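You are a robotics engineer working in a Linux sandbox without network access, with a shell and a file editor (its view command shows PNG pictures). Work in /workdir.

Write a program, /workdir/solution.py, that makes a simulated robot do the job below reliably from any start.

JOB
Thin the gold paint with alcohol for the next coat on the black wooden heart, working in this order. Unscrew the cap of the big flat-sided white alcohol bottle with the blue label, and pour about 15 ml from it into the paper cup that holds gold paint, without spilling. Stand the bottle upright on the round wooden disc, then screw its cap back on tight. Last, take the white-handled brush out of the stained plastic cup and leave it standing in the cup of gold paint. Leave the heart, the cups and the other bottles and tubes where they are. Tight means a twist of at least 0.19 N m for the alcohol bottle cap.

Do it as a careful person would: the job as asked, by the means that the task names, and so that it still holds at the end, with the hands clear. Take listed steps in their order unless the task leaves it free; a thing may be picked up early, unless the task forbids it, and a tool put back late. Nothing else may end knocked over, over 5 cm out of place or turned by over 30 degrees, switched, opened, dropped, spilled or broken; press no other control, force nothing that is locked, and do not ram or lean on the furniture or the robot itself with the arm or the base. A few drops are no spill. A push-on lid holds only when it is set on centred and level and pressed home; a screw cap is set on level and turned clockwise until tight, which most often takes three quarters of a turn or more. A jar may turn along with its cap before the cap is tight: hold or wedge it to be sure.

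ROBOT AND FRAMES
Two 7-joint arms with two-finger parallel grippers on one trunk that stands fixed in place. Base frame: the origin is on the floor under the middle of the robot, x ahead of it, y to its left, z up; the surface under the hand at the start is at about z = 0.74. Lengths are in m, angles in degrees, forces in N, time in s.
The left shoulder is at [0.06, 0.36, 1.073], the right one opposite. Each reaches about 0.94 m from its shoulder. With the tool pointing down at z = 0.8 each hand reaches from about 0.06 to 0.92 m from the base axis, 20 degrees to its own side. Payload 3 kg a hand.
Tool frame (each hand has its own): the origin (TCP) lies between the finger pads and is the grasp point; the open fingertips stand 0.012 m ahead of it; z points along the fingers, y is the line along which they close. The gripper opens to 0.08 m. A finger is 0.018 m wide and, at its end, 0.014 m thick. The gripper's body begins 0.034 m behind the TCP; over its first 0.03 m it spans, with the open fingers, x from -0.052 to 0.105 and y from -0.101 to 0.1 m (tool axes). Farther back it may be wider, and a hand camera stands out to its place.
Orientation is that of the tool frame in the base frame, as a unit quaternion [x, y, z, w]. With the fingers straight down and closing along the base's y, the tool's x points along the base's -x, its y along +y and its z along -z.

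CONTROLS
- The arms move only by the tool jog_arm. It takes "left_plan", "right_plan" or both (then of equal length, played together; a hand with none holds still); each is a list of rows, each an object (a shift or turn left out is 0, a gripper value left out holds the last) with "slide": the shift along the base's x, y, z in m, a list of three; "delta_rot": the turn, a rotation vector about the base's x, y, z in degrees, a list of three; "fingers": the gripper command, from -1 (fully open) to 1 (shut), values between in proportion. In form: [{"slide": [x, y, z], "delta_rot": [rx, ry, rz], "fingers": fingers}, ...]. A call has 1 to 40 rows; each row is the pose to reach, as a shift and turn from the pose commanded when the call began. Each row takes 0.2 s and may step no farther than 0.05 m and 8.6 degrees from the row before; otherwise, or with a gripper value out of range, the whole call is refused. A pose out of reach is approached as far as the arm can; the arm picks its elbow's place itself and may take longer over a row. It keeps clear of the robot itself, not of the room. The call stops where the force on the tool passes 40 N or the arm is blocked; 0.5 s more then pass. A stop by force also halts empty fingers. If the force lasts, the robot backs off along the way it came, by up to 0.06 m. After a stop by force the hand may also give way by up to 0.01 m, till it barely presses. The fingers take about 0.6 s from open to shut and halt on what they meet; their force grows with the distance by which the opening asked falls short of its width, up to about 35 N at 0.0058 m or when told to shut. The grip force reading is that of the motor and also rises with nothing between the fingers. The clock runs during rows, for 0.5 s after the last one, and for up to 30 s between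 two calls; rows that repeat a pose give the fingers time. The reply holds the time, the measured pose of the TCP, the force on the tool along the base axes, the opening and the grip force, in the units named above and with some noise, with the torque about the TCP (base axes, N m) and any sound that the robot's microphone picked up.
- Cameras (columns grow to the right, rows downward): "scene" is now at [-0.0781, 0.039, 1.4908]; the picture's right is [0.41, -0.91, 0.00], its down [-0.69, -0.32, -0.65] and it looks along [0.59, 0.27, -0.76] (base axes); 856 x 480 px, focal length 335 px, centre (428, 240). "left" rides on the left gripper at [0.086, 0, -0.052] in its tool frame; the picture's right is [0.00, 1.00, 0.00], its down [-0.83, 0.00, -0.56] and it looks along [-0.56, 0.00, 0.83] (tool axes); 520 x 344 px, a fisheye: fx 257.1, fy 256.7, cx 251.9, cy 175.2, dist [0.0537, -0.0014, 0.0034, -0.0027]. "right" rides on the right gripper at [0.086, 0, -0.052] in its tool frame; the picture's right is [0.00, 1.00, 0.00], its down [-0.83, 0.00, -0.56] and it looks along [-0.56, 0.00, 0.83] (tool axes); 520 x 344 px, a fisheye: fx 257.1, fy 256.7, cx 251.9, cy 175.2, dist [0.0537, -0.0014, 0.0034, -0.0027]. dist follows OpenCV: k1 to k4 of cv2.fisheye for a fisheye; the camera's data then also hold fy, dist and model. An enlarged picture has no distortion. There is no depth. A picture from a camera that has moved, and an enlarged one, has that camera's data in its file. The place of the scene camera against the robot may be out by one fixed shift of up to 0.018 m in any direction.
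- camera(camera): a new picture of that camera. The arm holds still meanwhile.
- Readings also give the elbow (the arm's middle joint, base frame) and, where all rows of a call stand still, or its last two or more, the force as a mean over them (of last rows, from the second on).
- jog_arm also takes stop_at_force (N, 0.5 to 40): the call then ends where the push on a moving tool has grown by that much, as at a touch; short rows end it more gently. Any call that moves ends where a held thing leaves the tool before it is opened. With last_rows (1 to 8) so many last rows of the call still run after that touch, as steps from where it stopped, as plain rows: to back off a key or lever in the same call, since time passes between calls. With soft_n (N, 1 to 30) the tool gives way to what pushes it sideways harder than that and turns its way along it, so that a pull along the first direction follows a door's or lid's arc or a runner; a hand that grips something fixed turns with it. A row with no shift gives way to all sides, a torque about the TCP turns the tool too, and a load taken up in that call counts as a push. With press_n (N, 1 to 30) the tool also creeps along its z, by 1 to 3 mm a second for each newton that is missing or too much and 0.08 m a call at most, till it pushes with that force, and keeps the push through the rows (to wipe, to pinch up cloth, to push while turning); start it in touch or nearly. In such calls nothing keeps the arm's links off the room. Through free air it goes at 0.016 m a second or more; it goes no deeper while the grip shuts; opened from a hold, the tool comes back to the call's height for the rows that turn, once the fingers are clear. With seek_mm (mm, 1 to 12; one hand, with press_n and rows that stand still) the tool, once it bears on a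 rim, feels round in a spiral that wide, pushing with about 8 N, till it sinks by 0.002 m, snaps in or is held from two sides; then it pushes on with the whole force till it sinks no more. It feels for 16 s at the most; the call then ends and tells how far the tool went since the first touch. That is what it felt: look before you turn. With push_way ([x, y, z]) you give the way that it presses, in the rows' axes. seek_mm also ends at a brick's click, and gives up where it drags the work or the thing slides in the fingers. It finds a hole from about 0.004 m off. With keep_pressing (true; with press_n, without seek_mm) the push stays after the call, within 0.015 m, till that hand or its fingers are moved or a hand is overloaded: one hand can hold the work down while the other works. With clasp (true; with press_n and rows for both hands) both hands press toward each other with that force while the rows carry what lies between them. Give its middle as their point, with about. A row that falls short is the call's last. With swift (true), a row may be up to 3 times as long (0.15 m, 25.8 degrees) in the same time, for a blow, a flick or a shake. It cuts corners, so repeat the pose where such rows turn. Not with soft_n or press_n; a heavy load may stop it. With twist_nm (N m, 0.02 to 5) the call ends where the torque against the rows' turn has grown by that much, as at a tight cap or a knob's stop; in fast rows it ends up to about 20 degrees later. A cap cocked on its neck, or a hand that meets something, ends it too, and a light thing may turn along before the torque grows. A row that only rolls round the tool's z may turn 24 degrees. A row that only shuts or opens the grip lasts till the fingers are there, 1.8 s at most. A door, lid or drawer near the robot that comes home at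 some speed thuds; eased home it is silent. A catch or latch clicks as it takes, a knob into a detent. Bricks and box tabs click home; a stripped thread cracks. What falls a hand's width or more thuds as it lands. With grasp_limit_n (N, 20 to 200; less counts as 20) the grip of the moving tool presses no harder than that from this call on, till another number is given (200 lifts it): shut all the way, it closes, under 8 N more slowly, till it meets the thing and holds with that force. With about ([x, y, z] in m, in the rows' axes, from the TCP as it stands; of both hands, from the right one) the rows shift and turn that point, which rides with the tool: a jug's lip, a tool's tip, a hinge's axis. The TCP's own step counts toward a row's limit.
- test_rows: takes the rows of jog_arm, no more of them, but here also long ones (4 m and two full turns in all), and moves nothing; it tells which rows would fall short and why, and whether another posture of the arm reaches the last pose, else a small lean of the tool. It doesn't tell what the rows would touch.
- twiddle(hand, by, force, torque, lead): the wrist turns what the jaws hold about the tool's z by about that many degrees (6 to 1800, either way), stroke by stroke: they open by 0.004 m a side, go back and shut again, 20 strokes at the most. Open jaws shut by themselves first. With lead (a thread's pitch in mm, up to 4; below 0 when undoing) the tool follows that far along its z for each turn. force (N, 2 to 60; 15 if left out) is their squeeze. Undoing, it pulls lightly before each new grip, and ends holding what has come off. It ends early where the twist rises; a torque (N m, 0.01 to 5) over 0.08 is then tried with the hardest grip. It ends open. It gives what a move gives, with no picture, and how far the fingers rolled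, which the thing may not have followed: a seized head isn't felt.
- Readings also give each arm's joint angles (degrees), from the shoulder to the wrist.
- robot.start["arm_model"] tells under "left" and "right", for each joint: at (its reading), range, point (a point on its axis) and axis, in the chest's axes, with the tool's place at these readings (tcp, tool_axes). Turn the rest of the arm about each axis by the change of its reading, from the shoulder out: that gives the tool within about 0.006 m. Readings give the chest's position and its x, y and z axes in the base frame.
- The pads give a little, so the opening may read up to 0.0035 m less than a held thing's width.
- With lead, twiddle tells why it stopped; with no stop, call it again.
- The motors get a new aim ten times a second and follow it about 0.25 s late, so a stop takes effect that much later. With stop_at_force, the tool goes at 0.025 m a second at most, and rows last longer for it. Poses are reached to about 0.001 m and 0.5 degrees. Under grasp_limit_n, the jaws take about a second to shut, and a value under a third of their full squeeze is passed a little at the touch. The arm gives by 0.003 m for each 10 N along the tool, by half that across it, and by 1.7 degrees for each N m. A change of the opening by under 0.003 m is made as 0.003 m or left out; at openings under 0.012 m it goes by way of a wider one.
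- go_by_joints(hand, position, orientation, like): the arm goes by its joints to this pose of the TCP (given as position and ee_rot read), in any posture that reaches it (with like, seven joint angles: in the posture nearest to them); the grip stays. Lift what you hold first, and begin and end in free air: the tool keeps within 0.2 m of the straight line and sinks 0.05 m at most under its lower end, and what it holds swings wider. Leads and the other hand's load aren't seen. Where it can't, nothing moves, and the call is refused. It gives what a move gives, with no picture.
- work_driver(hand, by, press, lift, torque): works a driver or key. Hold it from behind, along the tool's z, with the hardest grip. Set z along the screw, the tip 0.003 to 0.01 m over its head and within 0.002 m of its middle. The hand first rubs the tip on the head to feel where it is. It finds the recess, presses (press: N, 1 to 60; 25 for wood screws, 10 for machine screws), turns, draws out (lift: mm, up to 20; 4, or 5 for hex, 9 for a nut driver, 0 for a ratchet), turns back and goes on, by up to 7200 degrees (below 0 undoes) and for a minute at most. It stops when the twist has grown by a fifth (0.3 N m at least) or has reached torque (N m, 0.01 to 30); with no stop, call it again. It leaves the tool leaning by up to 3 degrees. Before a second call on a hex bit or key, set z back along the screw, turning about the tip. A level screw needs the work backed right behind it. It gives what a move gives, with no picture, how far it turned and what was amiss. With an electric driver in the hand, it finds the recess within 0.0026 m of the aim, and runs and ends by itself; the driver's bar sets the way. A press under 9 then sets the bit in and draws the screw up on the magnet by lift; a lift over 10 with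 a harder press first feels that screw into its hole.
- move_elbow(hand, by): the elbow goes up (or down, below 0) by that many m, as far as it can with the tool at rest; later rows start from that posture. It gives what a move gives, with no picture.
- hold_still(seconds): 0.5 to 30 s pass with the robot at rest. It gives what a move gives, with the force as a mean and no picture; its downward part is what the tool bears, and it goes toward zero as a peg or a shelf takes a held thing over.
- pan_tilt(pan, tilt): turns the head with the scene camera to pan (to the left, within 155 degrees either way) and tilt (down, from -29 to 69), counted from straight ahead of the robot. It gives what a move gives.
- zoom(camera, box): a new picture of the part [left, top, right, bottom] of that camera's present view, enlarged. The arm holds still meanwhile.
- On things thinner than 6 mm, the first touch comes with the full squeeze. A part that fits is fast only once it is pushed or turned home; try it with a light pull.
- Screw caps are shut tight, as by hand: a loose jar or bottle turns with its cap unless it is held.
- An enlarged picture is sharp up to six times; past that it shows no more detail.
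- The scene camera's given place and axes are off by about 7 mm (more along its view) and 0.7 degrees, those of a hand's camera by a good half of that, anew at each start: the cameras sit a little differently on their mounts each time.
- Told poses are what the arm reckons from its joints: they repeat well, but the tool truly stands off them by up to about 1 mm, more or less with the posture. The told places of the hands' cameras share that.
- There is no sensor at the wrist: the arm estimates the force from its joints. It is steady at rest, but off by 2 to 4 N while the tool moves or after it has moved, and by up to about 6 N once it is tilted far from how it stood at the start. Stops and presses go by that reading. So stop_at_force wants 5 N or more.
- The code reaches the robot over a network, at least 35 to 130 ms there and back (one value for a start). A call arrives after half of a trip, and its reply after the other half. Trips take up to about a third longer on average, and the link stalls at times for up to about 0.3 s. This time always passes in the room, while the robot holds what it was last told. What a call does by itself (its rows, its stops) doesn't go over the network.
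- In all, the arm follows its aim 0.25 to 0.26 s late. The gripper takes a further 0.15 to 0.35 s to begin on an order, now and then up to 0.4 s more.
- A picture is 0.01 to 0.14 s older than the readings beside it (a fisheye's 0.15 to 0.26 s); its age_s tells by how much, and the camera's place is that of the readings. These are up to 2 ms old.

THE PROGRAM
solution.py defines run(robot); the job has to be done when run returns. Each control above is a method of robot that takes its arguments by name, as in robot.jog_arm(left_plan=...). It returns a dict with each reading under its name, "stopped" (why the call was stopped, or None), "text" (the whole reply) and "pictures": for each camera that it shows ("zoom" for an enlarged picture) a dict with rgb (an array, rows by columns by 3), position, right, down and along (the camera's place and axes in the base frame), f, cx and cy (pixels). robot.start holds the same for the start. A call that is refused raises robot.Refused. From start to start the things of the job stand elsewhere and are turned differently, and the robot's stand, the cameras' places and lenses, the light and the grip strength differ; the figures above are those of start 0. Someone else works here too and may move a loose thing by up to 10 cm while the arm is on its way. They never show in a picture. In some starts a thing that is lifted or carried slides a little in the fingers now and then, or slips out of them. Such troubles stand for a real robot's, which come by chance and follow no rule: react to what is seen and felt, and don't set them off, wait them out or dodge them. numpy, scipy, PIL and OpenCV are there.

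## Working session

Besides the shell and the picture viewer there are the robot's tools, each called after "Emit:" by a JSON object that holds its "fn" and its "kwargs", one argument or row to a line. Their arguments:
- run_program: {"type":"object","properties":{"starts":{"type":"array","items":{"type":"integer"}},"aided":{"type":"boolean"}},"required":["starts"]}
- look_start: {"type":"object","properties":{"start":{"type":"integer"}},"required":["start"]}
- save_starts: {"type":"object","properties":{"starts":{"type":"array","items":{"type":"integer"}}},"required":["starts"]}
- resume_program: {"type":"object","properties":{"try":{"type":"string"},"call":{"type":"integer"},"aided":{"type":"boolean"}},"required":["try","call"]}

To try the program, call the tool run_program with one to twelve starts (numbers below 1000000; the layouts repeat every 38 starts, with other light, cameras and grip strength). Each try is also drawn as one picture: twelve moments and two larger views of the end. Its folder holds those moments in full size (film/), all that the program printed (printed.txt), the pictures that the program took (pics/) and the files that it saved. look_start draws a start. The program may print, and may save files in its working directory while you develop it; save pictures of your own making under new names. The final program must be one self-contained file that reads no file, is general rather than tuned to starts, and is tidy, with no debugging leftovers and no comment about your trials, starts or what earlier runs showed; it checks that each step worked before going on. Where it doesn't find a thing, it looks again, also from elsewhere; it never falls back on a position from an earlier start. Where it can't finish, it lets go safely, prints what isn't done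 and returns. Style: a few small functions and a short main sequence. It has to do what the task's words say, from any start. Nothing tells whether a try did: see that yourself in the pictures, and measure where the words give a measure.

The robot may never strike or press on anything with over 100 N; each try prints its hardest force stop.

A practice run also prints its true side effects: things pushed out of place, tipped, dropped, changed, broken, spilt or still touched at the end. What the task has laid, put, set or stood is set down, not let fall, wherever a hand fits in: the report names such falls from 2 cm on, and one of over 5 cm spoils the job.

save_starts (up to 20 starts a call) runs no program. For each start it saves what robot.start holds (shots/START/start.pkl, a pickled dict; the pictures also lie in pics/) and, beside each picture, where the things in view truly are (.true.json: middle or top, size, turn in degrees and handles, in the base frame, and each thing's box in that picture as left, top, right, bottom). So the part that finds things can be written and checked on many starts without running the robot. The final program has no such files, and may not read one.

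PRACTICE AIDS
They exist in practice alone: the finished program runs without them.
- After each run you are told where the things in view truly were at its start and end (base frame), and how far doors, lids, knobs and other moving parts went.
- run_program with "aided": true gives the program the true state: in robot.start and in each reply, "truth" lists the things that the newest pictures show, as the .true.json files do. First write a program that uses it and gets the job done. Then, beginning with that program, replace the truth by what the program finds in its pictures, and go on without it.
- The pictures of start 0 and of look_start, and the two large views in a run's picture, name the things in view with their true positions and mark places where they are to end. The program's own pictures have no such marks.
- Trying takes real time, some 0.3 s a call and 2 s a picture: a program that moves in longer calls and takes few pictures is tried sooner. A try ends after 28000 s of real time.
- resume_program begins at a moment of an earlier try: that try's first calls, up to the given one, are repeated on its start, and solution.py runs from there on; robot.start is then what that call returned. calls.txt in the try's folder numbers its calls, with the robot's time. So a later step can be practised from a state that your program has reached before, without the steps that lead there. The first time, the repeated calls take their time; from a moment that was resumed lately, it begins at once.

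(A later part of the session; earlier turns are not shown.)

```bash
cd /workdir; cat src/25_view.py src/28_things.py src/29_calibrate.py
```

```text
# ---------------------------------------------------------------- pictures

def blur(image, sigma):
    return cv2.GaussianBlur(image, (0, 0), sigma)


class View:
    """A picture of a hand camera, and the way between its pixels and the base frame."""

    def __init__(self, picture, arm):
        self.arm, self.tool = arm, arm.pose
        axes = Rotation.from_matrix(np.column_stack([picture[k] for k in ('right', 'down', 'along')]))
        self.nominal = pose(picture['position'], axes.as_matrix())
        self.focal = np.array([picture['f'], picture.get('fy') or picture['f']])
        self.centre = np.array([picture['cx'], picture['cy']]) - 0.5
        self.lens = np.array(picture['dist']) if picture.get('model') == 'fisheye' else None
        self.develop(picture['rgb'])
        self.clear = self.unhidden()

    def develop(self, rgb):
        self.colour = np.ascontiguousarray(rgb, np.float32)
        self.grey = self.colour.mean(2)
        self.soft = blur(self.colour, 0.7 if self.lens is not None else 1.0)

    @property
    def pose(self):
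        return self.nominal @ self.arm.mount

    @property
    def eye(self):
        return self.pose[:3, 3]

    def project(self, points):
        T = self.pose
        local = (points - T[:3, 3]) @ T[:3, :3]
        across = np.hypot(local[..., 0], local[..., 1]) + 1e-9
        angle = np.minimum(np.arctan2(across, local[..., 2]), 1.5)
        reach = np.tan(angle) if self.lens is None else angle * np.polyval([*self.lens[::-1], 1], angle ** 2)
        return self.centre + self.focal * local[..., :2] * (reach / across)[..., None]

    def bearings(self, pixels):
        """Directions of these pixels in the camera's own frame."""
        flat = (pixels - self.centre) / self.focal
        reach = np.linalg.norm(flat, axis=-1, keepdims=True) + 1e-9
        angle = np.arctan(reach)
        for _ in range(0 if self.lens is None else 8):
            angle = reach / np.polyval([*self.lens[::-1], 1], angle ** 2)
        return np.concatenate([flat / reach * np.sin(angle), np.cos(angle)], -1)

    def sample(self, image, points):
        """What image holds where the points (n, m, 3) appear; 0 outside the picture."""
        return cv2.remap(image, self.project(points).astype(np.float32), None, cv2.INTER_LINEAR)

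    def enlarged(self, point, radius):
        """A new, enlarged picture of what lies within radius of the point."""
        size = np.array(self.grey.shape[::-1])
        half = np.clip(self.focal[0] * radius / np.linalg.norm(point - self.eye), 44, size.min() / 2 - 1)
        middle = np.clip(self.project(point), half, size - half)
        box = [int(v) for v in (*middle - half, *middle + half)]
        return View(self.arm.robot.zoom(camera=self.arm.side, box=box)['pictures']['zoom'], self.arm)

    def papery(self):
        """1 where the picture is bright and has no colour of its own."""
        light = blur(self.colour, 1)
        return ((light.min(2) > 0.8 * light.max(2)) & (light.mean(2) > 0.7 * np.percentile(self.grey, 95))
                & (light.mean(2) > 130)).astype(np.float32)

    def balanced(self):
        """The picture's colours as shares of the paper's white."""
        paper = self.colour[self.papery() * self.clear > 0]
        return self.soft / (np.median(paper, 0) if len(paper) > 500 else np.float32(200))

    def unhidden(self):
        """1 where neither the robot nor the lens's rim covers the room."""
        mask = np.zeros(self.grey.shape, np.uint8)
        mask[2:-2, 2:-2] = 1
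        if self.lens is not None:
            mask[self.bearings(np.moveaxis(np.indices(mask.shape)[::-1], 0, -1))[..., 2] < 0.52] = 0
        for *centre, radius in np.vstack([self.arm.other.bulk(load=NO_LOAD) + [0, 0, 0, 0.004], self.arm.outline()]):
            along = unit(centre - self.eye)
            if along @ self.pose[:3, 2] > 0.3:
                across = unit(np.cross(along, [0.3, 0.5, 0.1]))
                edge = centre + ring(radius, count=12) @ [across, np.cross(along, across), along]
                cv2.fillConvexPoly(mask, np.clip(self.project(edge), -9999, 9999).astype(np.int32), 0)
        return mask.astype(np.float32)


# ---------------------------------------------------------------- the things of the job

def slab(half_x, half_y, corner, height):
    """A level rectangle with rounded corners."""
    round_part = ring(corner, height, 24) @ turn(z=7.5)[:3, :3]
    return round_part + np.sign(round_part) * [half_x - corner, half_y - corner, 0]


def drum(radius, low, high):
    return np.vstack([ring(radius, low), ring(radius, high)])


class Thing:
    """A thing of known shape. Its outlines in a picture are those of its convex parts."""

    parts = ()           # point sets in the thing's own frame
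    solids = ()          # upright blocks that hold it: half sizes x and y, corner radius, foot, top
    balls = NO_LOAD      # balls that cover it while it is carried
    free = (0, 1)        # what a fit may change: shifts x, y, z, then turns about x, y, z
    circle = None        # radius and height of the level circle by which it is spotted
    floor = TABLE        # the height of what it stands on
    yaws = (0,)          # the turns in which it looks different

    def __init__(self, where=np.eye(4)):
        self.pose = where

    @property
    def place(self):
        return self.pose[:3, 3]

    @property
    def top(self):
        return self.pose[:3] @ [0, 0, self.circle[1], 1]

    def carried(self, grasp):
        return np.column_stack([apply(grasp, self.balls[:, :3]), self.balls[:, 3]])

    def distance(self, points):
        local, gaps = (points - self.place) @ self.pose[:3, :3], []
        for half_x, half_y, corner, foot, top in self.solids:
            out = np.maximum(np.abs(local - UP * (foot + top) / 2) - [half_x - corner, half_y - corner, (top - foot) / 2], 0)
            gaps.append(np.hypot(np.maximum(np.hypot(out[..., 0], out[..., 1]) - corner, 0), out[..., 2]))
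        return np.min(gaps, 0)

    def outline(self, view, count=48):
        """Points (own frame) on the outlines that this view shows, and the outlines' normals in the picture."""
        points, normals, covers = [], [], []
        for part in self.parts:
            pixels = view.project(apply(self.pose, part)).astype(np.float32)
            hull = cv2.convexHull(pixels, returnPoints=False)[:, 0]
            hull = np.append(hull, hull[0])
            run = np.append(0, np.cumsum(np.linalg.norm(np.diff(pixels[hull], axis=0), axis=1)))
            steps = np.linspace(0, run[-1], count, endpoint=False)
            on = np.stack([np.interp(steps, run, column) for column in part[hull].T], 1)
            pixels = view.project(apply(self.pose, on))
            shown = [all(cv2.pointPolygonTest(cover, tuple(p), True) < -1 for cover in covers) for p in pixels]
            points.append(on[shown])
            normals.append(unit(np.roll(pixels, 1, 0) - np.roll(pixels, -1, 0))[shown, ::-1] * [-1, 1])
            if np.ptp(part[:, 2]) > 0:
                covers.append(pixels.astype(np.float32))
        return np.vstack(points), np.vstack(normals)

    def edges(self, view, reach):
        """Outline points, their normals, the nearest good edge of each within reach (m), and its weight."""
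        points, normals = self.outline(view)
        pixels = view.project(apply(self.pose, points))
        scale = view.focal[0] / np.linalg.norm(self.place - view.eye)
        step = max(0.5, reach * scale / 12)
        span = np.arange(-15, 16) * step
        lines = (pixels[:, None] + span[:, None] * normals[:, None]).astype(np.float32)
        seen = cv2.remap(view.clear, lines, None, cv2.INTER_NEAREST).min(1) > 0
        profile = cv2.remap(view.soft, lines, None, cv2.INTER_LINEAR)
        slope = np.linalg.norm(ndimage.gaussian_filter1d(profile, 1, axis=1, order=1, mode='nearest'), axis=2)
        slope /= min(step, 1) * (profile.mean((1, 2))[:, None] + 20)
        peak = (slope == ndimage.maximum_filter1d(slope, 3, axis=1))
        merit = (peak * slope / (slope + 0.06) * np.exp(-0.5 * (span / max(reach * scale * 0.6, 1.2)) ** 2))[:, 1:-1]
        best, rows = merit.argmax(1) + 1, np.arange(len(points))
        a, b, c = (slope[rows, best + k] for k in (-1, 0, 1))
        offset = span[best] + step * ((c - a) / np.maximum(4 * b - 2 * a - 2 * c, 1e-6)).clip(-1, 1)
        weight = b ** 2 / (b ** 2 + 0.02 ** 2) * (merit.max(1) > 0)
        return points[seen], normals[seen], (pixels + offset[:, None] * normals)[seen], weight[seen], scale

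    def choose(self, poses, views):
        """Take the one of these poses in which the outlines meet the most edges."""
        def support(where):
            self.pose = where
            return np.concatenate([self.edges(view, 0.002)[3] for view in views] + [np.zeros(20)]).mean()
        self.pose = max(poses, key=support)

    def fit(self, views, reach=0.006, free=None):
        """Move the thing till its outlines lie on edges of the views; tells what share of them then does."""
        free, share = list(free or self.free), 0.0
        for reach in np.geomspace(reach, 0.001, 6):
            found = [(view, *self.edges(view, reach)) for view in views]
            weight = np.concatenate([f[4] for f in found])
            if len(weight) < 12:
                return 0.0

            def moved(x):
                change = np.zeros(6)
                change[free] = x
                return self.pose @ pose(change[:3] / 1000) @ turn(*change[3:])

            def misses(x):
                T = moved(x)
                return np.concatenate([((view.project(apply(T, points)) - edge) * normals).sum(1)
                                       / max(reach * scale / 3, 0.5) for view, points, normals, edge, _, scale in found])
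            x = optimize.least_squares(lambda x: np.append(misses(x) * weight, x / 10), np.zeros(len(free)),
                                       loss='cauchy', max_nfev=8).x
            share = np.mean(weight * (np.abs(misses(x)) < 1.5))
            self.pose = moved(x)
        return share

    def examine(self, views, place):
        """Fit the thing to the views, standing near this place; tells how well it fits."""
        heading = np.degrees(np.arctan2(self.pose[1, 0], self.pose[0, 0]))
        self.choose([pose(place) @ turn(z=heading + yaw) for yaw in self.yaws], views)
        return self.fit(views, 0.004)


class Pads(Thing):
    """The dark pads of the open fingers."""
    CORNERS = np.array([(6.5, 40, 12), (6.5, 50.5, 12), (9.3, 48.8, -4.2), (9.3, 40, -4.2)]) / 1000
    parts = [np.vstack([CORNERS, CORNERS * [-1, 1, 1]])]
    parts += [parts[0] * [1, -1, 1]]
    free = (0, 1, 2)


class Disc(Thing):
    name = 'wooden disc'
    parts = [ring(0.05, 0.006)]
    solids = [(0.05, 0.05, 0.05, 0, 0.006)]
    circle = (0.05, 0.006)

    def coloured(self, red, green, blue):
        return red > 0.55 and 0.12 < 1 - blue / red < 0.5


class Cup(Thing):
    name = 'cup of gold paint'
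    parts = [ring(0.0255, 0.055)]
    solids = [(0.0285, 0.0285, 0.0285, 0, 0.056)]
    circle = (0.0255, 0.055)

    def coloured(self, red, green, blue):
        return red < 0.8 and red - blue > 0.35 * red and green - blue > 0.12 * red


class Brush(Thing):
    """Its frame begins at the tip of the hairs and runs up the black ferrule and the white handle."""
    name = 'brush'
    parts = [np.vstack([drum(0.0039, 0.085, 0.14), ring(0.003, 0.069), ring(0.002, 0.16)]), drum(0.0027, 0.044, 0.069)]
    solids = [(0.004, 0.004, 0.004, 0, 0.16)]
    balls = np.array([(0, 0, z, 0.006) for z in np.arange(0.004, 0.16, 0.014)])
    free = (0, 1, 2, 3, 4)

    def likeness(self, views):
        """How much brighter the handle shows than the ferrule."""
        axis = apply(self.pose, np.outer([0.052, 0.06, 0.086, 0.1, 0.115, 0.13], UP))[None]
        light = np.median([view.sample(view.balanced, axis)[0].min(1) for view in views], 0)
        return light[2:].min() - light[:2].min()

    def lean_in(self, cup, views):
        """Find the brush leaning on the rim of this cup; tells how well it shows there."""
        poses = [pose(cup.place) @ turn(z=bearing) @ cup.rest for bearing in range(0, 360, 4)]
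        self.choose(sorted(poses, key=lambda where: Brush(where).likeness(views))[-12:], views)
        return min(self.fit(views, 0.003), self.likeness(views))


class Tumbler(Thing):
    name = 'stained cup with the brush'
    parts = [ring(0.0272, 0.061)]
    solids = [(0.028, 0.028, 0.028, 0, 0.062)]
    circle = (0.0272, 0.061)
    rest = pose([-0.014, 0, 0.0047]) @ turn(y=30)     # how a brush leans in it

    def __init__(self, brush):
        super().__init__()
        self.brush = brush

    def coloured(self, red, green, blue):
        return 0.3 < red < 0.9 and 0.65 * red < green < 1.05 * red and blue > 0.9 * green

    def examine(self, views, place):
        return min(super().examine(views, place), self.brush.lean_in(self, views))


class Cap(Thing):
    name = 'cap'
    parts = [ring(0.0138, 0.015), drum(0.0145, 0, 0.014)]
    solids = [(0.0145, 0.0145, 0.0145, 0, 0.015)]
    balls = np.array([(0, 0, 0.0075, 0.016)])
    circle = (0.0142, 0.014)

    def coloured(self, red, green, blue):
        return min(red, green, blue) > max(0.6, 0.85 * max(red, green, blue))


class Bottle(Thing):
    name = 'alcohol bottle'
    BODY = np.vstack([slab(0.038, 0.0255, 0.01, 0.004), slab(0.038, 0.0255, 0.01, 0.125), ring(0.013, 0.148)])
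    CAPPED = [part + 0.154 * UP for part in Cap.parts] + [BODY]
    OPEN = [ring(0.0098, 0.166), drum(0.012, 0.15, 0.166), BODY]
    solids = [(0.038, 0.0255, 0.01, 0, 0.128), (0.027, 0.02, 0.012, 0.128, 0.143), (0.0145, 0.0145, 0.0145, 0.143, 0.169)]
    balls = np.array([(x, y, z, 0.013) for x in (-0.026, 0, 0.026) for y in (-0.0135, 0.0135)
                      for z in np.linspace(0.011, 0.117, 6)] + [(0, 0, 0.128, 0.022), (0, 0, 0.156, 0.014)])
    free = (0, 1, 5)
    yaws = range(-90, 90, 10)
    capped = True

    @property
    def parts(self):
        return self.CAPPED if self.capped else self.OPEN

    @property
    def circle(self):
        return (0.0142, 0.168) if self.capped else (0.0098, 0.166)

    def coloured(self, red, green, blue):
        return Cap.coloured(self, red, green, blue) if self.capped else max(red, green, blue) < 0.75


# ---------------------------------------------------------------- calibration of the hand cameras

def pad_sighting(views):
    """Where the TCP is told to be and where the finger pads show it, both from the camera."""
    view = copy.copy(views[0])
    view.develop(np.percentile([v.colour for v in views], 75, axis=0))
    view.clear = np.ones_like(view.clear)
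    points, normals = Pads(view.tool).outline(view)
    shifts = np.array(list(itertools.product(np.arange(-0.015, 0.016, 0.0015), repeat=3)))
    pixels = view.project(apply(view.tool, points + shifts[:, None]))
    dark, bright = (cv2.remap(np.log(view.grey + 20), (pixels + k * normals).astype(np.float32), None, cv2.INTER_LINEAR)
                    for k in (-3, 3))
    pads = Pads(view.tool @ pose(shifts[(bright - dark).sum(1).argmax()]))
    pads.fit([view], 0.002)
    return apply(np.linalg.inv(view.pose), np.array([view.tool[:3, 3], pads.place]))


def matched_rays(views):
    """For pairs of views, the bearings of the features that show in both."""
    sift, found, pairs = cv2.SIFT_create(contrastThreshold=0.02), [], []
    for view in views:
        large, mask = (cv2.resize(a.astype(np.uint8), None, fx=2, fy=2) for a in (view.grey, view.clear))
        keys, looks = sift.detectAndCompute(large, mask)
        if len(keys) > 8:
            found.append((view, view.bearings(cv2.KeyPoint_convert(keys) / 2 - 0.375), looks))
    for (a, rays_a, looks_a), (b, rays_b, looks_b) in itertools.combinations(found, 2):
        if 0.1 < np.linalg.norm(a.eye - b.eye) < 0.5:
            i = np.array([(m.queryIdx, m.trainIdx) for m, n in cv2.BFMatcher().knnMatch(looks_a, looks_b, 2)
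                          if m.distance < 0.75 * n.distance], int).reshape(-1, 2)
            pairs.append((a, b, rays_a[i[:, 0]], rays_b[i[:, 1]]))
    return pairs


def calibrate(views, arms):
    """Find how the cameras truly sit: their place from the pads, their turn from matched features."""
    sightings = [pad_sighting([view for view in views if view.arm is arm]) for arm in arms]
    pairs = matched_rays(views)

    def misses(x):
        for arm, (told, seen), spin in zip(arms, sightings, x.reshape(-1, 3)):
            arm.mount = pose(told) @ turn(*spin) @ pose(-seen)
        out = []
        for a, b, rays_a, rays_b in pairs:
            p, q, base = rays_a @ a.pose[:3, :3].T, rays_b @ b.pose[:3, :3].T, b.eye - a.eye
            m, n = np.cross(base, p), np.cross(base, q)
            out.append(np.degrees((m * q).sum(1) / np.sqrt((m * m + n * n).sum(1))))
        return np.concatenate(out)

    x = np.zeros(3 * len(arms))
    for gate in (1.5, 0.5, 0.25):
        near = np.abs(misses(x)) < gate
        x = optimize.least_squares(lambda x: np.append(misses(x)[near], x / 10), x, loss='cauchy', f_scale=gate / 5).x
    misses(x)
```

```bash
cd /workdir; cat src/30_room.py src/35_survey.py src/40_handling.py
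```

```text
# ---------------------------------------------------------------- the map of the room

def level_grid(centre, reach, height, step=0.002):
    a = np.arange(-reach, reach + step / 2, step)
    return np.stack(np.broadcast_arrays(centre[0] + a[:, None], centre[1] + a, height), -1)


def stereo(views, step=0.002):
    """Points on the edges that three nearby views show, found by sweeping a level plane."""
    eye, flats = views[0].eye, []
    grid = level_grid(eye, 0.62, TABLE, step)
    for view in views:
        flat = np.log(view.sample(view.colour, grid) + 12).mean(2)
        clear = cv2.erode(view.sample(view.clear, grid), np.ones((11, 11)))
        flats.append((blur(flat, 0.8) - blur(flat, 3), clear))
    first, seen = flats[0]
    energy, gains = blur(first * first, 2.2), np.arange(0.3, 2.5, 0.025)
    match = np.zeros((len(gains), *first.shape), np.float32)
    for (k, gain), (view, images) in itertools.product(enumerate(gains), zip(views[1:], flats[1:])):
        base = view.eye - eye
        scale = (view.eye[2] - TABLE) / (eye[2] - TABLE + base[2] * gain)
        x, y = base[:2] * (1 - scale * gain) / step + (1 - scale) * (len(grid) - 1) / 2
        other, clear = (cv2.warpAffine(image, np.array([[scale, 0, y], [0, scale, x]]), first.shape,
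                                       flags=cv2.INTER_LINEAR | cv2.WARP_INVERSE_MAP) for image in images)
        match[k] += clear * blur(first * other, 2.2) / np.sqrt(energy * blur(other * other, 2.2) + 1e-12) / 2
    best = match.argmax(0).clip(1, len(gains) - 2)[None]
    a, b, c = (np.take_along_axis(match, best + k, 0)[0] for k in (-1, 0, 1))
    for k in range(-4, 5):
        np.put_along_axis(match, (best + k).clip(0, len(gains) - 1), -1, 0)
    gain = gains[best[0]] + 0.025 * ((c - a) / np.maximum(4 * b - 2 * a - 2 * c, 1e-6)).clip(-1, 1)
    good = (b > 0.85) & (1 - match.max(0) > 2.5 * (1 - b)) & (seen > 0.99)
    good &= (energy > 0.004 ** 2) & (first ** 2 > 0.5 * energy)
    return eye + (grid - eye)[good] / gain[good][:, None]


def sights(stations, points):
    """How many of the stations have each point (n, m, 3) in all their views."""
    return sum(np.min([view.sample(view.clear, points) for view in views], 0) for views in stations)


def agreed(stations):
    """The stereo points that another station found as well, or that no other one could see."""
    clouds, kept = [stereo(views) for views in stations], []
    for i, cloud in enumerate(clouds):
        others = spatial.cKDTree(np.vstack(clouds[:i] + clouds[i + 1:]))
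        shared = np.isfinite(others.query(cloud, [4], distance_upper_bound=0.012)[0][:, 0])
        rest = stations[:i] + stations[i + 1:]
        alone = np.concatenate([sights(rest, part[None])[0] for part in np.array_split(cloud, 9)]) < 0.5
        kept.append(cloud[shared | alone])
    return np.vstack(kept)


class Room:
    """Distance to what stands on and round the table: a height map, and shapes for the things of the job."""

    STEP = 0.006
    CELLS = level_grid([0.6, 0], 0.96, TABLE, STEP)
    UNSEEN = 1.0

    def __init__(self):
        self.things = []
        self.paper = np.zeros(self.CELLS.shape[:2], bool)
        self.set_height(np.full(self.paper.shape, self.UNSEEN))

    def index(self, points):
        return (points - self.CELLS[0, 0])[..., :3] / self.STEP

    def set_height(self, height):
        self.height = height
        levels = np.arange(TABLE, 1.15, self.STEP)
        solid = (levels < height[..., None]) & (height[..., None] > TABLE + 0.014)
        self.field = (ndimage.distance_transform_edt(~solid) * self.STEP).astype(np.float32)

    def distance(self, points, skip=()):
        gap = ndimage.map_coordinates(self.field, np.moveaxis(self.index(points), -1, 0), order=1, mode='nearest')
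        for thing in self.things:
            if thing not in skip:
                gap = np.minimum(gap, thing.distance(points))
        return gap

    def survey(self, stations):
        """Map what the stations show."""
        self.points = agreed(stations)
        seen = sum(views[0].sample(views[0].clear, self.CELLS) for views in stations)
        self.white = sum(views[0].sample(views[0].clear * views[0].papery(), self.CELLS) for views in stations)
        self.paper = (self.white > 0.6 * seen) & (seen > 1.5)
        self.known = (sights(stations, self.CELLS + 0.18 * UP) > 0.5) | ndimage.maximum_filter(self.paper, 21)
        self.erase(*self.things)

    def erase(self, *things):
        """Leave these things out of the height map, for their own shapes stand for them."""
        for thing in things:
            height = self.points[:, 2] - TABLE
            beneath = thing.distance(self.points - np.outer(height, UP))
            own = (beneath < np.where(height < 0.035, 0.02, 0.003)) | (thing.distance(self.points) < np.where(height > 0.09, 0.035, 0.012))
            self.points = self.points[~own]
            self.white[thing.distance(self.CELLS) < 0.02] = 1
        i, j = self.index(self.points).round().astype(int).clip(0, len(self.paper) - 1).T[:2]
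        top = np.zeros(self.paper.shape)
        np.maximum.at(top, (i, j), np.maximum(self.points[:, 2], TABLE))
        top[(self.white > 0.5) & (top == 0)] = TABLE
        nearest = ndimage.distance_transform_edt(top == 0, return_distances=False, return_indices=True)
        height = np.where(top > 0, top, ndimage.maximum_filter(top, 5)[tuple(nearest)])
        self.set_height(np.where(self.known, height, np.maximum(height, self.UNSEEN)))

    def spots(self, radius, arms, skip=(), count=90):
        """Some places on the bare table, near enough to these arms, with this much room round them."""
        places = self.CELLS[ndimage.distance_transform_edt(self.paper) * self.STEP > min(radius, 0.05)]
        for arm in arms:
            places = places[np.linalg.norm(places - arm.points[0], axis=1) < 0.94]
        return RNG.permutation(places[self.distance(places + 0.02 * UP, skip) > radius])[:count]


# ---------------------------------------------------------------- finding the things

def station(arm):
    """Three pictures from places a little apart."""
    home, views = arm.pose, [arm.picture()]
    for shift in ([-0.05, 0, 0], [0, 0.05 * arm.sign * np.sign(0.36 - arm.sign * home[1, 3]), 0]):
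        arm.move(pose(shift) @ home, speed=0.25)
        views.append(arm.picture())
    return views


def tour(arm, count=9):
    """Stations that between them show all that this arm reaches, each part several times."""
    cells = level_grid([0.64, arm.sign * 0.3], 0.44, TABLE + 0.17, 0.04).reshape(-1, 3)
    cells = cells[np.linalg.norm(cells - arm.points[0], axis=1) < 1.08]
    eyes = np.array([(x, arm.sign * y, 1.24) for x in (0.28, 0.46, 0.64, 0.8) for y in (0.1, 0.32, 0.54)])
    leans = np.vstack([np.zeros(3), ring(0.2, count=6)]) - 0.5 * UP
    tools = aimed(np.repeat(eyes, len(leans), 0), (eyes[:, None] + leans).reshape(-1, 3), range(0, 360, 45))
    scores, postures = arm.postures(tools[:, None], need=0.02, seeds=4)
    probe = arm.picture()
    shown = probe.sample(cv2.erode(probe.clear, np.ones((41, 41))), apply(probe.tool @ np.linalg.inv(tools), cells))
    shown *= np.linalg.norm(cells - (tools @ CAMERA)[:, None, :3, 3], axis=2) < 0.5
    wanted, stations = np.ones(len(cells)), []
    for _ in range(count):
        gain = shown @ wanted
        i = arm.travel(0.15 * scores + gain / gain[np.isfinite(scores)].max(), postures)
        stations.append(station(arm))
        wanted *= 1 - 0.7 * shown[i]
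        scores[np.abs(tools - tools[i]).max((1, 2)) < 0.4] -= 2
    return stations


def circles(views, radius, height, centre, reach, step=0.002):
    """Where level circles of this radius show at this height: places, strengths and the colours within."""
    grid = level_grid(centre, reach, height, step)
    total = np.zeros((*grid.shape[:2], 6), np.float32)
    for view in views:
        weight = cv2.erode(view.sample(view.clear, grid), np.ones((5, 5)))
        weight *= (np.linalg.norm(grid - view.eye, axis=2) < 1.45 * (view.eye[2] - height)) / (view.eye[2] - height)
        flat = view.sample(view.balanced, grid)
        gx, gy = (cv2.Sobel(np.log(flat + 0.1), cv2.CV_32F, *d, scale=1 / 8) for d in ((0, 1), (1, 0)))
        power = (gx * gx + gy * gy).sum(2) + 0.015 ** 2
        slopes = [(gx * gx - gy * gy).sum(2) / power, (2 * gx * gy).sum(2) / power]
        total += weight[..., None] * np.dstack([np.ones_like(power), *slopes, flat])
    x, y, _ = np.moveaxis(level_grid([0, 0], round(radius / step + 3) * step, 0, step), 2, 0)
    rim, angle = np.exp(-0.5 * ((np.hypot(x, y) - radius) / step * 1.5) ** 2), 2 * np.arctan2(y, x)
    seen, a, b = (cv2.filter2D(total[..., i], -1, k * rim / rim.sum())
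                  for i, k in enumerate((1, np.cos(angle), np.sin(angle))))
    strength = (a + b) / (np.maximum(seen, 0) + 3)
    within = cv2.filter2D(total, -1, 1.0 * (np.hypot(x, y) < 0.7 * radius))
    peaks = (strength == ndimage.maximum_filter(strength, 9)) & (strength > 0.15)
    order = np.argsort(-strength[peaks])
    return grid[peaks][order], strength[peaks][order], (within[peaks][:, 3:] / within[peaks][:, :1])[order]


def find(thing, views, centre, reach):
    """Place the thing where these views show it, within reach of centre; tells whether they do."""
    radius, height = thing.circle
    height = height + thing.floor
    spots = [(place, strength) for place, strength, colour in zip(*circles(views, radius, height, centre, reach + radius))
             if thing.coloured(*colour) and np.linalg.norm((place - centre)[:2]) < reach]
    results = []
    for place, strength in spots[:8]:
        if strength > 0.6 * spots[0][1]:
            shown = [view for view in views if view.sample(view.clear, place[None, None]) > 0.5]
            near = sorted(shown or views, key=lambda view: np.linalg.norm(view.eye - place))[:8]
            trial = copy.deepcopy(thing)
            share = trial.examine(near, place - UP * thing.circle[1])
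            results.append((share * strength, share, near, place))
    _, share, near, place = max(results, key=lambda result: result[0], default=(0, 0, None, None))
    return share > 0.35 and thing.examine(near, place - UP * thing.circle[1]) > 0


def survey(arms, things):
    """Look the table over with both hand cameras; find the things and map the rest."""
    stations, missing = [], things
    for _ in range(2):
        fresh = []
        for arm in arms:
            arm.other.park()
            fresh += tour(arm)
        stations += fresh
        calibrate([views[0] for views in fresh], arms)
        views = [view for views in fresh for view in views[:2]]
        missing = [thing for thing in missing if not find(thing, views, np.array([0.62, 0, 0]), 0.64)]
        if not missing:
            return arms[0].room.survey(stations)
    raise Trouble(f'the {missing[0].name} is nowhere to be seen')


# ---------------------------------------------------------------- looking, picking up and putting down

def search(thing, arm, views):
    """Find a thing that is not where it was: in the views at hand, else from above and ever farther round."""
    centre = thing.top
    arms = [each for each in (arm, arm.other) if each.held is None] or [arm]
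    for reach, slopes, reaches in ((0.13, (65, 85), (0.3, 0.4)), (0.2, (50, 65, 80), (0.36, 0.46)), (0.45, (55, 75), (0.5,))):
        find(thing, views, centre, reach)
        arm, (scores, ways) = max(((arm, arm.vantages(centre, slopes=slopes, reaches=reaches)) for arm in arms),
                                  key=lambda choice: choice[1][0].max())
        views = []
        for _ in range(3):
            if np.isfinite(scores).any():
                arm.travel(scores, ways)
                views.append(arm.picture())
                eyes = (arm.forward(ways[:, 0])[0] @ CAMERA)[:, :3, 3]
                scores[np.linalg.norm(eyes - views[-1].eye, axis=1) < 0.12] = -np.inf
        if views and find(thing, views, centre, reach):
            arm.room.erase(thing)
            return arm.park()
    raise Trouble(f'the {thing.name} is nowhere to be seen')


def unmoved(thing, arm):
    """Look whether the thing is still about where it was; either way, its pose is brought up to date."""
    before, views = thing.pose, arm.look(thing)
    if find(thing, views, thing.place, 0.012) and np.linalg.norm(difference(before, thing.pose)[1]) < 12:
        return True
    search(thing, arm, views)
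    return False


def approach(arm, thing, paths, watched=False, merits=0, **how):
    """Go to the start of the best of these tool paths (in the thing's frame); tells which.

    From there the thing is seen to be in place, by this hand or, if watched, by the other one."""
    for _ in range(4):
        arm.other.park()
        scores, ways = arm.postures(thing.pose @ paths, skip=[thing], **how)
        i = arm.travel(scores + merits, ways)
        if watched:
            arm.other.travel(*arm.other.vantages(thing.top, partner=arm.bulk(ways[i])))
        if unmoved(thing, arm.other if watched else arm):
            return i
    raise Trouble(f'the {thing.name} does not stay in its place')


def from_above(tools, heights=(0.06, 0)):
    """Paths that pass straight over each of these tool poses at these heights."""
    return np.stack([raised(tools, height) for height in heights], 1)


def standing(places, step=20):
    """Upright poses at these places, in all headings."""
    return np.array([pose(place) @ turn(z=yaw) for place in np.atleast_2d(places) for yaw in range(0, 360, step)])


def grasp(arm, thing, width):
    """Shut the jaws on the thing."""
    if abs(arm.grip(0) - width + 0.0008) > 0.003:
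        raise Trouble(f'the fingers miss the {thing.name}')
    arm.hold(thing)


def lift(arm, height):
    """Lift what the hand holds, gently at first."""
    start = arm.pose
    if arm.move(raised(start, 0.015), speed=0.02) or arm.move(raised(start, height), speed=0.08):
        raise Trouble(f'the {arm.side} hand is stopped as it lifts')


def slid(arm, views):
    """See how the bottle now sits in this hand; tells how far its top has moved in it."""
    bottle, before = arm.held, arm.held.pose
    bottle.choose([before @ pose(UP * -depth) for depth in np.arange(-0.003, 0.04, 0.003)], views)
    if bottle.fit(views, 0.004, free=(0, 1, 2, 4)) < 0.3:
        bottle.pose = before
        raise Trouble('the bottle does not show in the hand')
    arm.hold(bottle)
    return np.linalg.norm((bottle.pose - before) @ [0, 0, 0.166, 1])


def set_down(arm, place, opening):
    """From above, lower what the hand holds to this pose, and let go once it bears on something."""
    thing, tool = arm.held, place @ np.linalg.inv(arm.grasp)
    arm.move(raised(tool, 0.06), raised(tool, 0.03), speed=0.06)
    if not arm.lower(0.04):
        raise Trouble(f'the {thing.name} finds nothing to stand on')
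    arm.release(opening)
    thing.pose, thing.floor = place, place[2, 3]


def put_away(arm, places, opening, merits=0):
    """Carry what the hand holds to the best of these poses, set it down and draw back."""
    scores, ways = arm.postures(from_above(places @ np.linalg.inv(arm.grasp)), seeds=12, opening=opening)
    set_down(arm, places[arm.travel(scores + merits, ways)], opening)
    withdraw(arm)


def withdraw(arm):
    """Draw the open hand back and up from what it held, and park it."""
    arm.move(raised(arm.pose @ pose(UP * -0.04), 0.03), speed=0.06)
    arm.park()
```

```bash
cd /workdir; cat src/50_open.py src/55_carry.py src/70_close.py; cat dev/x_common.py dev/x_4.py
```

```text
# ---------------------------------------------------------------- the bottle and its cap

CAP_SEAT = pose(UP * 0.154)       # the tight cap, in the bottle's frame
# The tool that holds the bottle by its flat sides, likewise: below the cap, or steeper for a long reach.
LOW_HOLD = pose([-0.024, 0, 0.084]) @ slant(30, False)
STEEP_HOLD = pose([-0.024, 0, 0.103]) @ slant(45, False)
FLIPS = np.array([np.eye(4), turn(z=180)])
PITCHES = (90, 70, 55)            # how steeply a hand may come at the cap
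CAP_WIDTH, CAP_GAP, BODY_WIDTH = 0.029, 0.042, 0.051
LEAD, THREAD = 0.003 / 360, 520   # the cap's rise for a degree, and the degrees that take it off


def cap_grips(pitches, step=15):
    """Tool poses in the cap's frame that put the pads on its sides, the fingertips above its lower edge."""
    return np.array([turn(z=bearing) @ pose(UP * np.interp(pitch, [45, 90], [0.0122, 0.0095])) @ slant(pitch) @ pose(UP * -0.004)
                     for pitch in pitches for bearing in range(0, 360, step)])


def hold_path(hold):
    """Before the bottle, on it, and lifting it."""
    return np.array([pose([-0.06, 0, 0.035]) @ hold, hold, raised(hold, 0.08)])


def arcs(arm, bottle, place, grips, spans, **how):
    """Paths that come to the cap and turn clockwise with it (bottle's frame), their scores and their postures."""
    turns = np.array([[CAP_SEAT @ turn(z=-angle) @ grip for angle in np.linspace(0, span, 5)] for span in spans for grip in grips])
    paths = np.concatenate([turns[:, :1] @ pose(UP * -0.07), raised(turns[:, :1], 0.03), turns, raised(turns[:, -1:], 0.04)], 1)
    scores, ways = arm.postures(place @ paths, skip=[bottle], opening=CAP_GAP, load=NO_LOAD, **how)
    return paths, scores + np.repeat(spans, len(grips)) / 300 + 0.2 * (-paths[:, 0, 2, 2]), ways


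def teamwork(holder, bottle, places, pitches=PITCHES, need=0.012, seeds=6):
    """For the bottle in each pose, how well this arm steadies it while the other turns its cap, and in what postures."""
    bare = {'opening': OPEN, 'load': NO_LOAD}
    scores, ways = holder.postures(places[:, None] @ hold_path(LOW_HOLD), need, seeds, skip=[bottle], partner=holder.other.column, **bare)
    merits = np.full(len(places), -np.inf)
    for i in ranked(scores + RNG.uniform(0, 1, len(scores)), 80):
        turning = arcs(holder.other, bottle, places[i], cap_grips(pitches, 30), [40], need=need, seeds=seeds,
                       partner=holder.bulk(ways[i, :2], **bare))[1]
        merits[i] = min(scores[i], turning.max())
    return merits, ways


def fetch(arms, bottle, places, merits):
    """Carry the bottle by its cap to the best of these poses that a hand can give it."""
    grips = CAP_SEAT @ cap_grips((90, 65, 50, 38))
    paths = from_above(grips, (0.06, 0, 0.06, 0.13, 0.2))
    places, merits = (places[:, None] @ FLIPS).reshape(-1, 4, 4), np.repeat(merits, 2)
    choices = []
    for arm in arms:
        scores = arm.postures(bottle.pose @ paths, seeds=20, skip=[bottle], opening=0.05)[0]
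        onward = np.full(len(grips), -np.inf)
        for i in ranked(scores, 30):
            ends = arm.postures(from_above(places @ grips[i]), 0.012, 6, skip=[bottle], opening=0.05)[0]
            onward[i] = np.minimum(ends, merits).max()
        choices.append(((scores + onward).max(), arm, onward))
    _, arm, onward = max(choices, key=lambda choice: choice[0])
    arm.grip(0.05)
    i = approach(arm, bottle, paths, merits=onward, need=0.007, seeds=30)
    arm.move(*bottle.pose @ paths[i, :2], speed=0.06)
    grasp(arm, bottle, CAP_WIDTH)
    lift(arm, 0.2)
    put_away(arm, places, 0.05, merits)


def best_team(holders, bottle, pitches=PITCHES, need=0.007):
    """For the bottle where it stands: the best arm to steady it, the bottle's pose for that and the postures; or None."""
    places = np.tile(bottle.pose @ FLIPS, (5, 1, 1))
    plans = [teamwork(holder, bottle, places, pitches, need, 12) for holder in holders]
    merits = np.array([plan[0] for plan in plans])
    k, i = np.unravel_index(merits.argmax(), merits.shape)
    return (holders[k], places[i], plans[k][1][i]) if np.isfinite(merits[k, i]) else None


def over_cap(arm, bottle, pitches, **how):
    """Bring the hand before the bottle's top, see that the bottle is there, and tell the arc to turn the cap through."""
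    paths, *choices = arcs(arm, bottle, bottle.pose, cap_grips(pitches), (40, 80, 120), need=0.005, seeds=30, **how)
    arc = paths[arm.travel(*choices)]
    if not unmoved(bottle, arm):
        raise Trouble('the bottle has been moved')
    return arc


def steady(holder, place, way, bottle, pitches=PITCHES):
    """Grip the standing bottle's body, with the other hand ready over its top; tells that hand's arc."""
    bottle.pose = place
    holder.other.park()
    holder.grip(OPEN)
    holder.travel(np.zeros(1), way[None])
    arc = over_cap(holder.other, bottle, pitches, partner=holder.bulk(way[:2]))
    holder.move(*bottle.pose @ hold_path(LOW_HOLD)[:2], speed=0.06)
    grasp(holder, bottle, BODY_WIDTH)
    bottle.fit(holder.other.look(bottle), 0.004)
    holder.hold(bottle)
    return arc


def twist(arm, bottle, angle, **options):
    """Turn the hand about the bottle's axis, along its thread; tells why it stopped."""
    turns = [pose(bottle.place + UP * LEAD * a) @ turn(z=a) @ pose(-bottle.place) for a in np.linspace(0, angle, 5)[1:]]
    return arm.move(*turns @ arm.pose, **options)


def unscrew(opener, bottle, cap, arc):
    """Turn the cap stroke by stroke, till a light pull lifts it off."""
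    span = -difference(arc[2], arc[-2])[1][2]
    opener.grip(CAP_GAP)
    opener.move(*bottle.pose @ arc[:2], speed=0.06)
    for turned in np.arange(0, 2 * THREAD, span):
        opener.move(*raised(bottle.pose, LEAD * min(turned, THREAD)) @ arc[2:-1], speed=0.05, spin=40)
        if abs(opener.grip(0) - CAP_WIDTH) > 0.004:
            raise Trouble('the fingers miss the cap')
        twist(opener, bottle, span, spin=30)
        if turned + span > THREAD + 30:
            seat = opener.pose
            cap.pose = raised(bottle.pose @ CAP_SEAT, LEAD * THREAD)
            opener.hold(cap)
            if not opener.move(raised(seat, 0.02), speed=0.01, stop_at_force=9):
                bottle.capped = False
                return lift(opener, 0.03)
            opener.move(seat, speed=0.02)
        opener.release(CAP_GAP)
    raise Trouble('the cap does not come off')


def cappers(arms, bottle, place):
    """The arms, each with a pitch, that can turn the cap of a bottle in this pose."""
    return [(arm, pitch) for pitch in PITCHES for arm in arms
            if arcs(arm, bottle, place, cap_grips([pitch]), [40], need=0.007, partner=arm.other.column)[1].max() > -np.inf]


def picking(arm, pitch, cap, spots):
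    """Whether this arm can pick the cap up from each of these spots."""
    paths = from_above((standing(spots, 360)[:, None] @ cap_grips([pitch], 30)).reshape(-1, 4, 4))
    scores = arm.postures(paths, seeds=6, skip=[cap], opening=0.05, load=NO_LOAD, partner=arm.other.column)[0]
    return np.isfinite(scores).reshape(len(spots), -1).any(1)


def lay_down(arm, cap, users):
    """Put the cap on the table, clear of other things, where most of the users (arm and pitch) can pick it up."""
    room = arm.room
    spots = np.vstack([room.spots(0.05, [arm], count=60), room.spots(0.05, [arm, arm.other], count=30)])
    served = sum(picking(*user, cap, spots) for user in users) / max(len(users), 1)
    merits = 2 * (served > 0) + served + np.minimum(room.distance(spots + 0.003 * UP), 0.15) / 0.3
    put_away(arm, standing(spots, 30), 0.05, np.repeat(merits, 12))
    room.things.append(cap)


def open_bottle(pourer, hold, bottle, cap, disc):
    """Bring the bottle to where both hands can work on it, and take its cap off."""
    arms = [pourer, pourer.other]
    for fetched in range(4):
        team = best_team(arms, bottle, need=0.007 if fetched else 0.015)
        if team:
            holder = team[0]
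            unscrew(holder.other, bottle, cap, steady(*team, bottle))
            holder.release(OPEN)
            withdraw(holder)
            return lay_down(holder.other, cap, cappers(arms, bottle, raised(disc.pose, 0.006)))
        places = standing(pourer.room.spots(0.06, arms, [bottle]))
        merits = np.max([teamwork(arm, bottle, places)[0] for arm in arms], 0) + 0.3 * (reach(pourer, hold, bottle, places) > 0.5)
        merits = np.maximum(merits, RNG.uniform(-2, -1, len(merits)))
        chosen = np.append(ranked(merits, 24), ranked(-merits, 16))
        fetch(arms, bottle, places[chosen], merits[chosen])
    raise Trouble('the bottle does not get to a place where it can be opened')


# ---------------------------------------------------------------- carrying the open bottle

def reach(arm, hold, bottle, places):
    """How well this arm takes the bottle in this hold, from either end, were it standing in each of these poses."""
    paths = (places[:, None] @ FLIPS).reshape(-1, 1, 4, 4) @ hold_path(hold)
    scores = arm.postures(paths, 0.011, skip=[bottle], opening=OPEN, load=NO_LOAD, partner=arm.other.column)[0]
    return scores.reshape(-1, 2).max(1)


def take(arm, hold, bottle):
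    """Grip the standing bottle's body and lift it, while the other hand watches."""
    arm.grip(OPEN)
    i = approach(arm, bottle, FLIPS[:, None] @ hold_path(hold), watched=True, need=0.006, seeds=60)
    bottle.pose = bottle.pose @ FLIPS[i]
    arm.move(*bottle.pose @ hold_path(hold)[:2], speed=0.06)
    grasp(arm, bottle, BODY_WIDTH)
    lift(arm, 0.08)
    if slid(arm, arm.other.look(bottle)) > 0.008:
        raise Trouble('the bottle slides in the fingers')
    arm.other.park()


def take_up(pourer, hold, bottle):
    """Get the bottle into the pourer's hand; where that can't reach it, it is first stood elsewhere."""
    if not np.isfinite(reach(pourer, hold, bottle, bottle.pose[None])[0]):
        options = list(itertools.product((pourer, pourer.other), (LOW_HOLD, STEEP_HOLD)))
        places = standing(pourer.room.spots(0.06, [pourer, pourer.other], [bottle], 40))
        merits = reach(pourer, hold, bottle, places)
        carrier, grip = max(options, key=lambda option: min(reach(*option, bottle, bottle.pose[None])[0],
                                                            np.minimum(merits, reach(*option, bottle, places)).max()))
        take(carrier, grip, bottle)
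        put_away(carrier, places, OPEN, merits)
    take(pourer, hold, bottle)


def stand_on(disc, arm, bottle):
    """Stand the held bottle on the disc, turned so that both hands can work on it if they can at all."""
    places = standing(UP * 0.006, 15)
    team = np.max([teamwork(holder, bottle, disc.pose @ places)[0] for holder in (arm, arm.other)], 0)
    merits = np.maximum(np.maximum(team, np.roll(team, len(team) // 2)), -1)
    i = approach(arm, disc, from_above(places @ np.linalg.inv(arm.grasp), (0.09, 0)), True, merits, opening=OPEN, seeds=40)
    slid(arm, arm.other.look(bottle))
    set_down(arm, disc.pose @ places[i], OPEN)
    withdraw(arm)


# ---------------------------------------------------------------- capping

def capping_plan(arms, bottle, cap):
    """The arm that screws the cap on, its pitch, and how the other one steadies the bottle (None: it can't)."""
    able = [user for user in cappers(arms, bottle, bottle.pose) if picking(*user, cap, cap.place[None])[0]]
    for arm, pitch in able:
        team = best_team([arm.other], bottle, [pitch])
        if team:
            return arm, pitch, team
    if not able:
        raise Trouble('no hand reaches both the cap and the bottle')
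    return *able[0], None


def pick_cap(arm, cap, pitch):
    paths = from_above(cap_grips([pitch]))
    arm.grip(0.05)
    i = approach(arm, cap, paths, need=0.006, seeds=40)
    arm.move(*cap.pose @ paths[i], speed=0.05)
    grasp(arm, cap, CAP_WIDTH)
    arm.room.things.remove(cap)
    lift(arm, 0.06)


import sys,time,pickle,glob; sys.path.insert(0,'/workdir/dev'); from harness import Logged
np.set_printoptions(precision=4,suppress=True,linewidth=160)
def load_survey(arms,things,key):
    for f in glob.glob('/workdir/dev/cache/*.pkl'):
        c=pickle.load(open(f,'rb'))
        if np.abs(np.array(c['key'])-key).max()<0.0003: break
    else: return False
    room=arms[0].room
    for a in arms: a.mount=c['mounts'][a.side]
    for t in room.things:
        if type(t).__name__ in c['poses']: t.pose=c['poses'][type(t).__name__]
    room.points,room.white,room.paper,room.known=c['points'].astype(float),c['white'],c['paper'],c['known']; room.set_height(c['height'])
    return True
def tell(arm,tag=''):
    print(f"  {tag} t={arm.state['clock']} {arm.side} p={arm.pose[:3,3]} q={arm.joints.round()} F={arm.read('wrist_force')} T={arm.read('ft_torque')} open={arm.read('opening')}",flush=True)
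def truths(robot,*names):
    for k,t in robot.truth.items():
        if any(n in k for n in names): print('   truth',{a:b for a,b in t.items() if a not in('box','size')})
def stash(name,arms,things):
    pickle.dump(dict(model=arms[0].state['arm_model'],key=arms[0].state['key'],things=[dict(vars(t),brush=None) for t in things],held=[(None if a.held is None else things.index(a.held),a.grasp) for a in arms]),open(f'/workdir/dev/cache/{name}.stash','wb'))
def begin(robot,name=None):
    robot=Logged(robot); state=dict(robot.start); room=Room(); st=None
    if name: st=pickle.load(open(f'/workdir/dev/cache/{name}.stash','rb')); state['arm_model']=st['model']; state['key']=st['key']
    else: state['key']=robot.start['pictures']['left']['position']
    R,L=arms=[Arm(robot,state,s,room) for s in('right','left')]; L.other,R.other=R,L
    brush=Brush(); things=[Bottle(),Cup(),Disc(),Tumbler(brush),brush,Cap()]; room.things=things[:5]
    assert load_survey(arms,things,state['key'])
    if st:
        for t,v in zip(things,st['things']): vars(t).update({a:b for a,b in v.items() if a!='brush'})
        for a,(i,g) in zip(arms,st['held']): a.held=None if i is None else things[i]; a.grasp=g
    return robot,arms,things
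def run(robot):
    robot,arms,things=begin(robot); R,L=arms; bottle,cup,disc,tumbler,brush,cap=things
    def where(tag): print(tag,'t',R.state['clock'],'bottle',bottle.place,round(np.degrees(np.arctan2(bottle.pose[1,0],bottle.pose[0,0]))),'cap',cap.place,'disc',disc.place); truths(robot,'alcohol','blank')
    R.park(); L.park()
    P,hold=(L,LOW_HOLD) if disc.place[0]<0.7 else (R,STEEP_HOLD)
    open_bottle(P,hold,bottle,cap,disc); where('opened')
    take_up(P,hold,bottle); where('taken')
    stand_on(disc,P,bottle); where('stood')
    arm,pitch,team=capping_plan(arms,bottle,cap); print(arm.side,pitch,team is not None)
    pick_cap(arm,cap,pitch); where('cap')
    arc=steady(*team,bottle,[pitch]) if team else over_cap(arm,bottle,[pitch]); where('over'); tell(arm)
    v=arm.picture(); v.enlarged(cap.place+0.007*UP,0.03); v.enlarged(bottle.place+0.16*UP,0.04)
    bottle.arc=arc; stash(f"c{R.state['key'][0]:.4f}",arms,things); print(f"c{R.state['key'][0]:.4f}")
```

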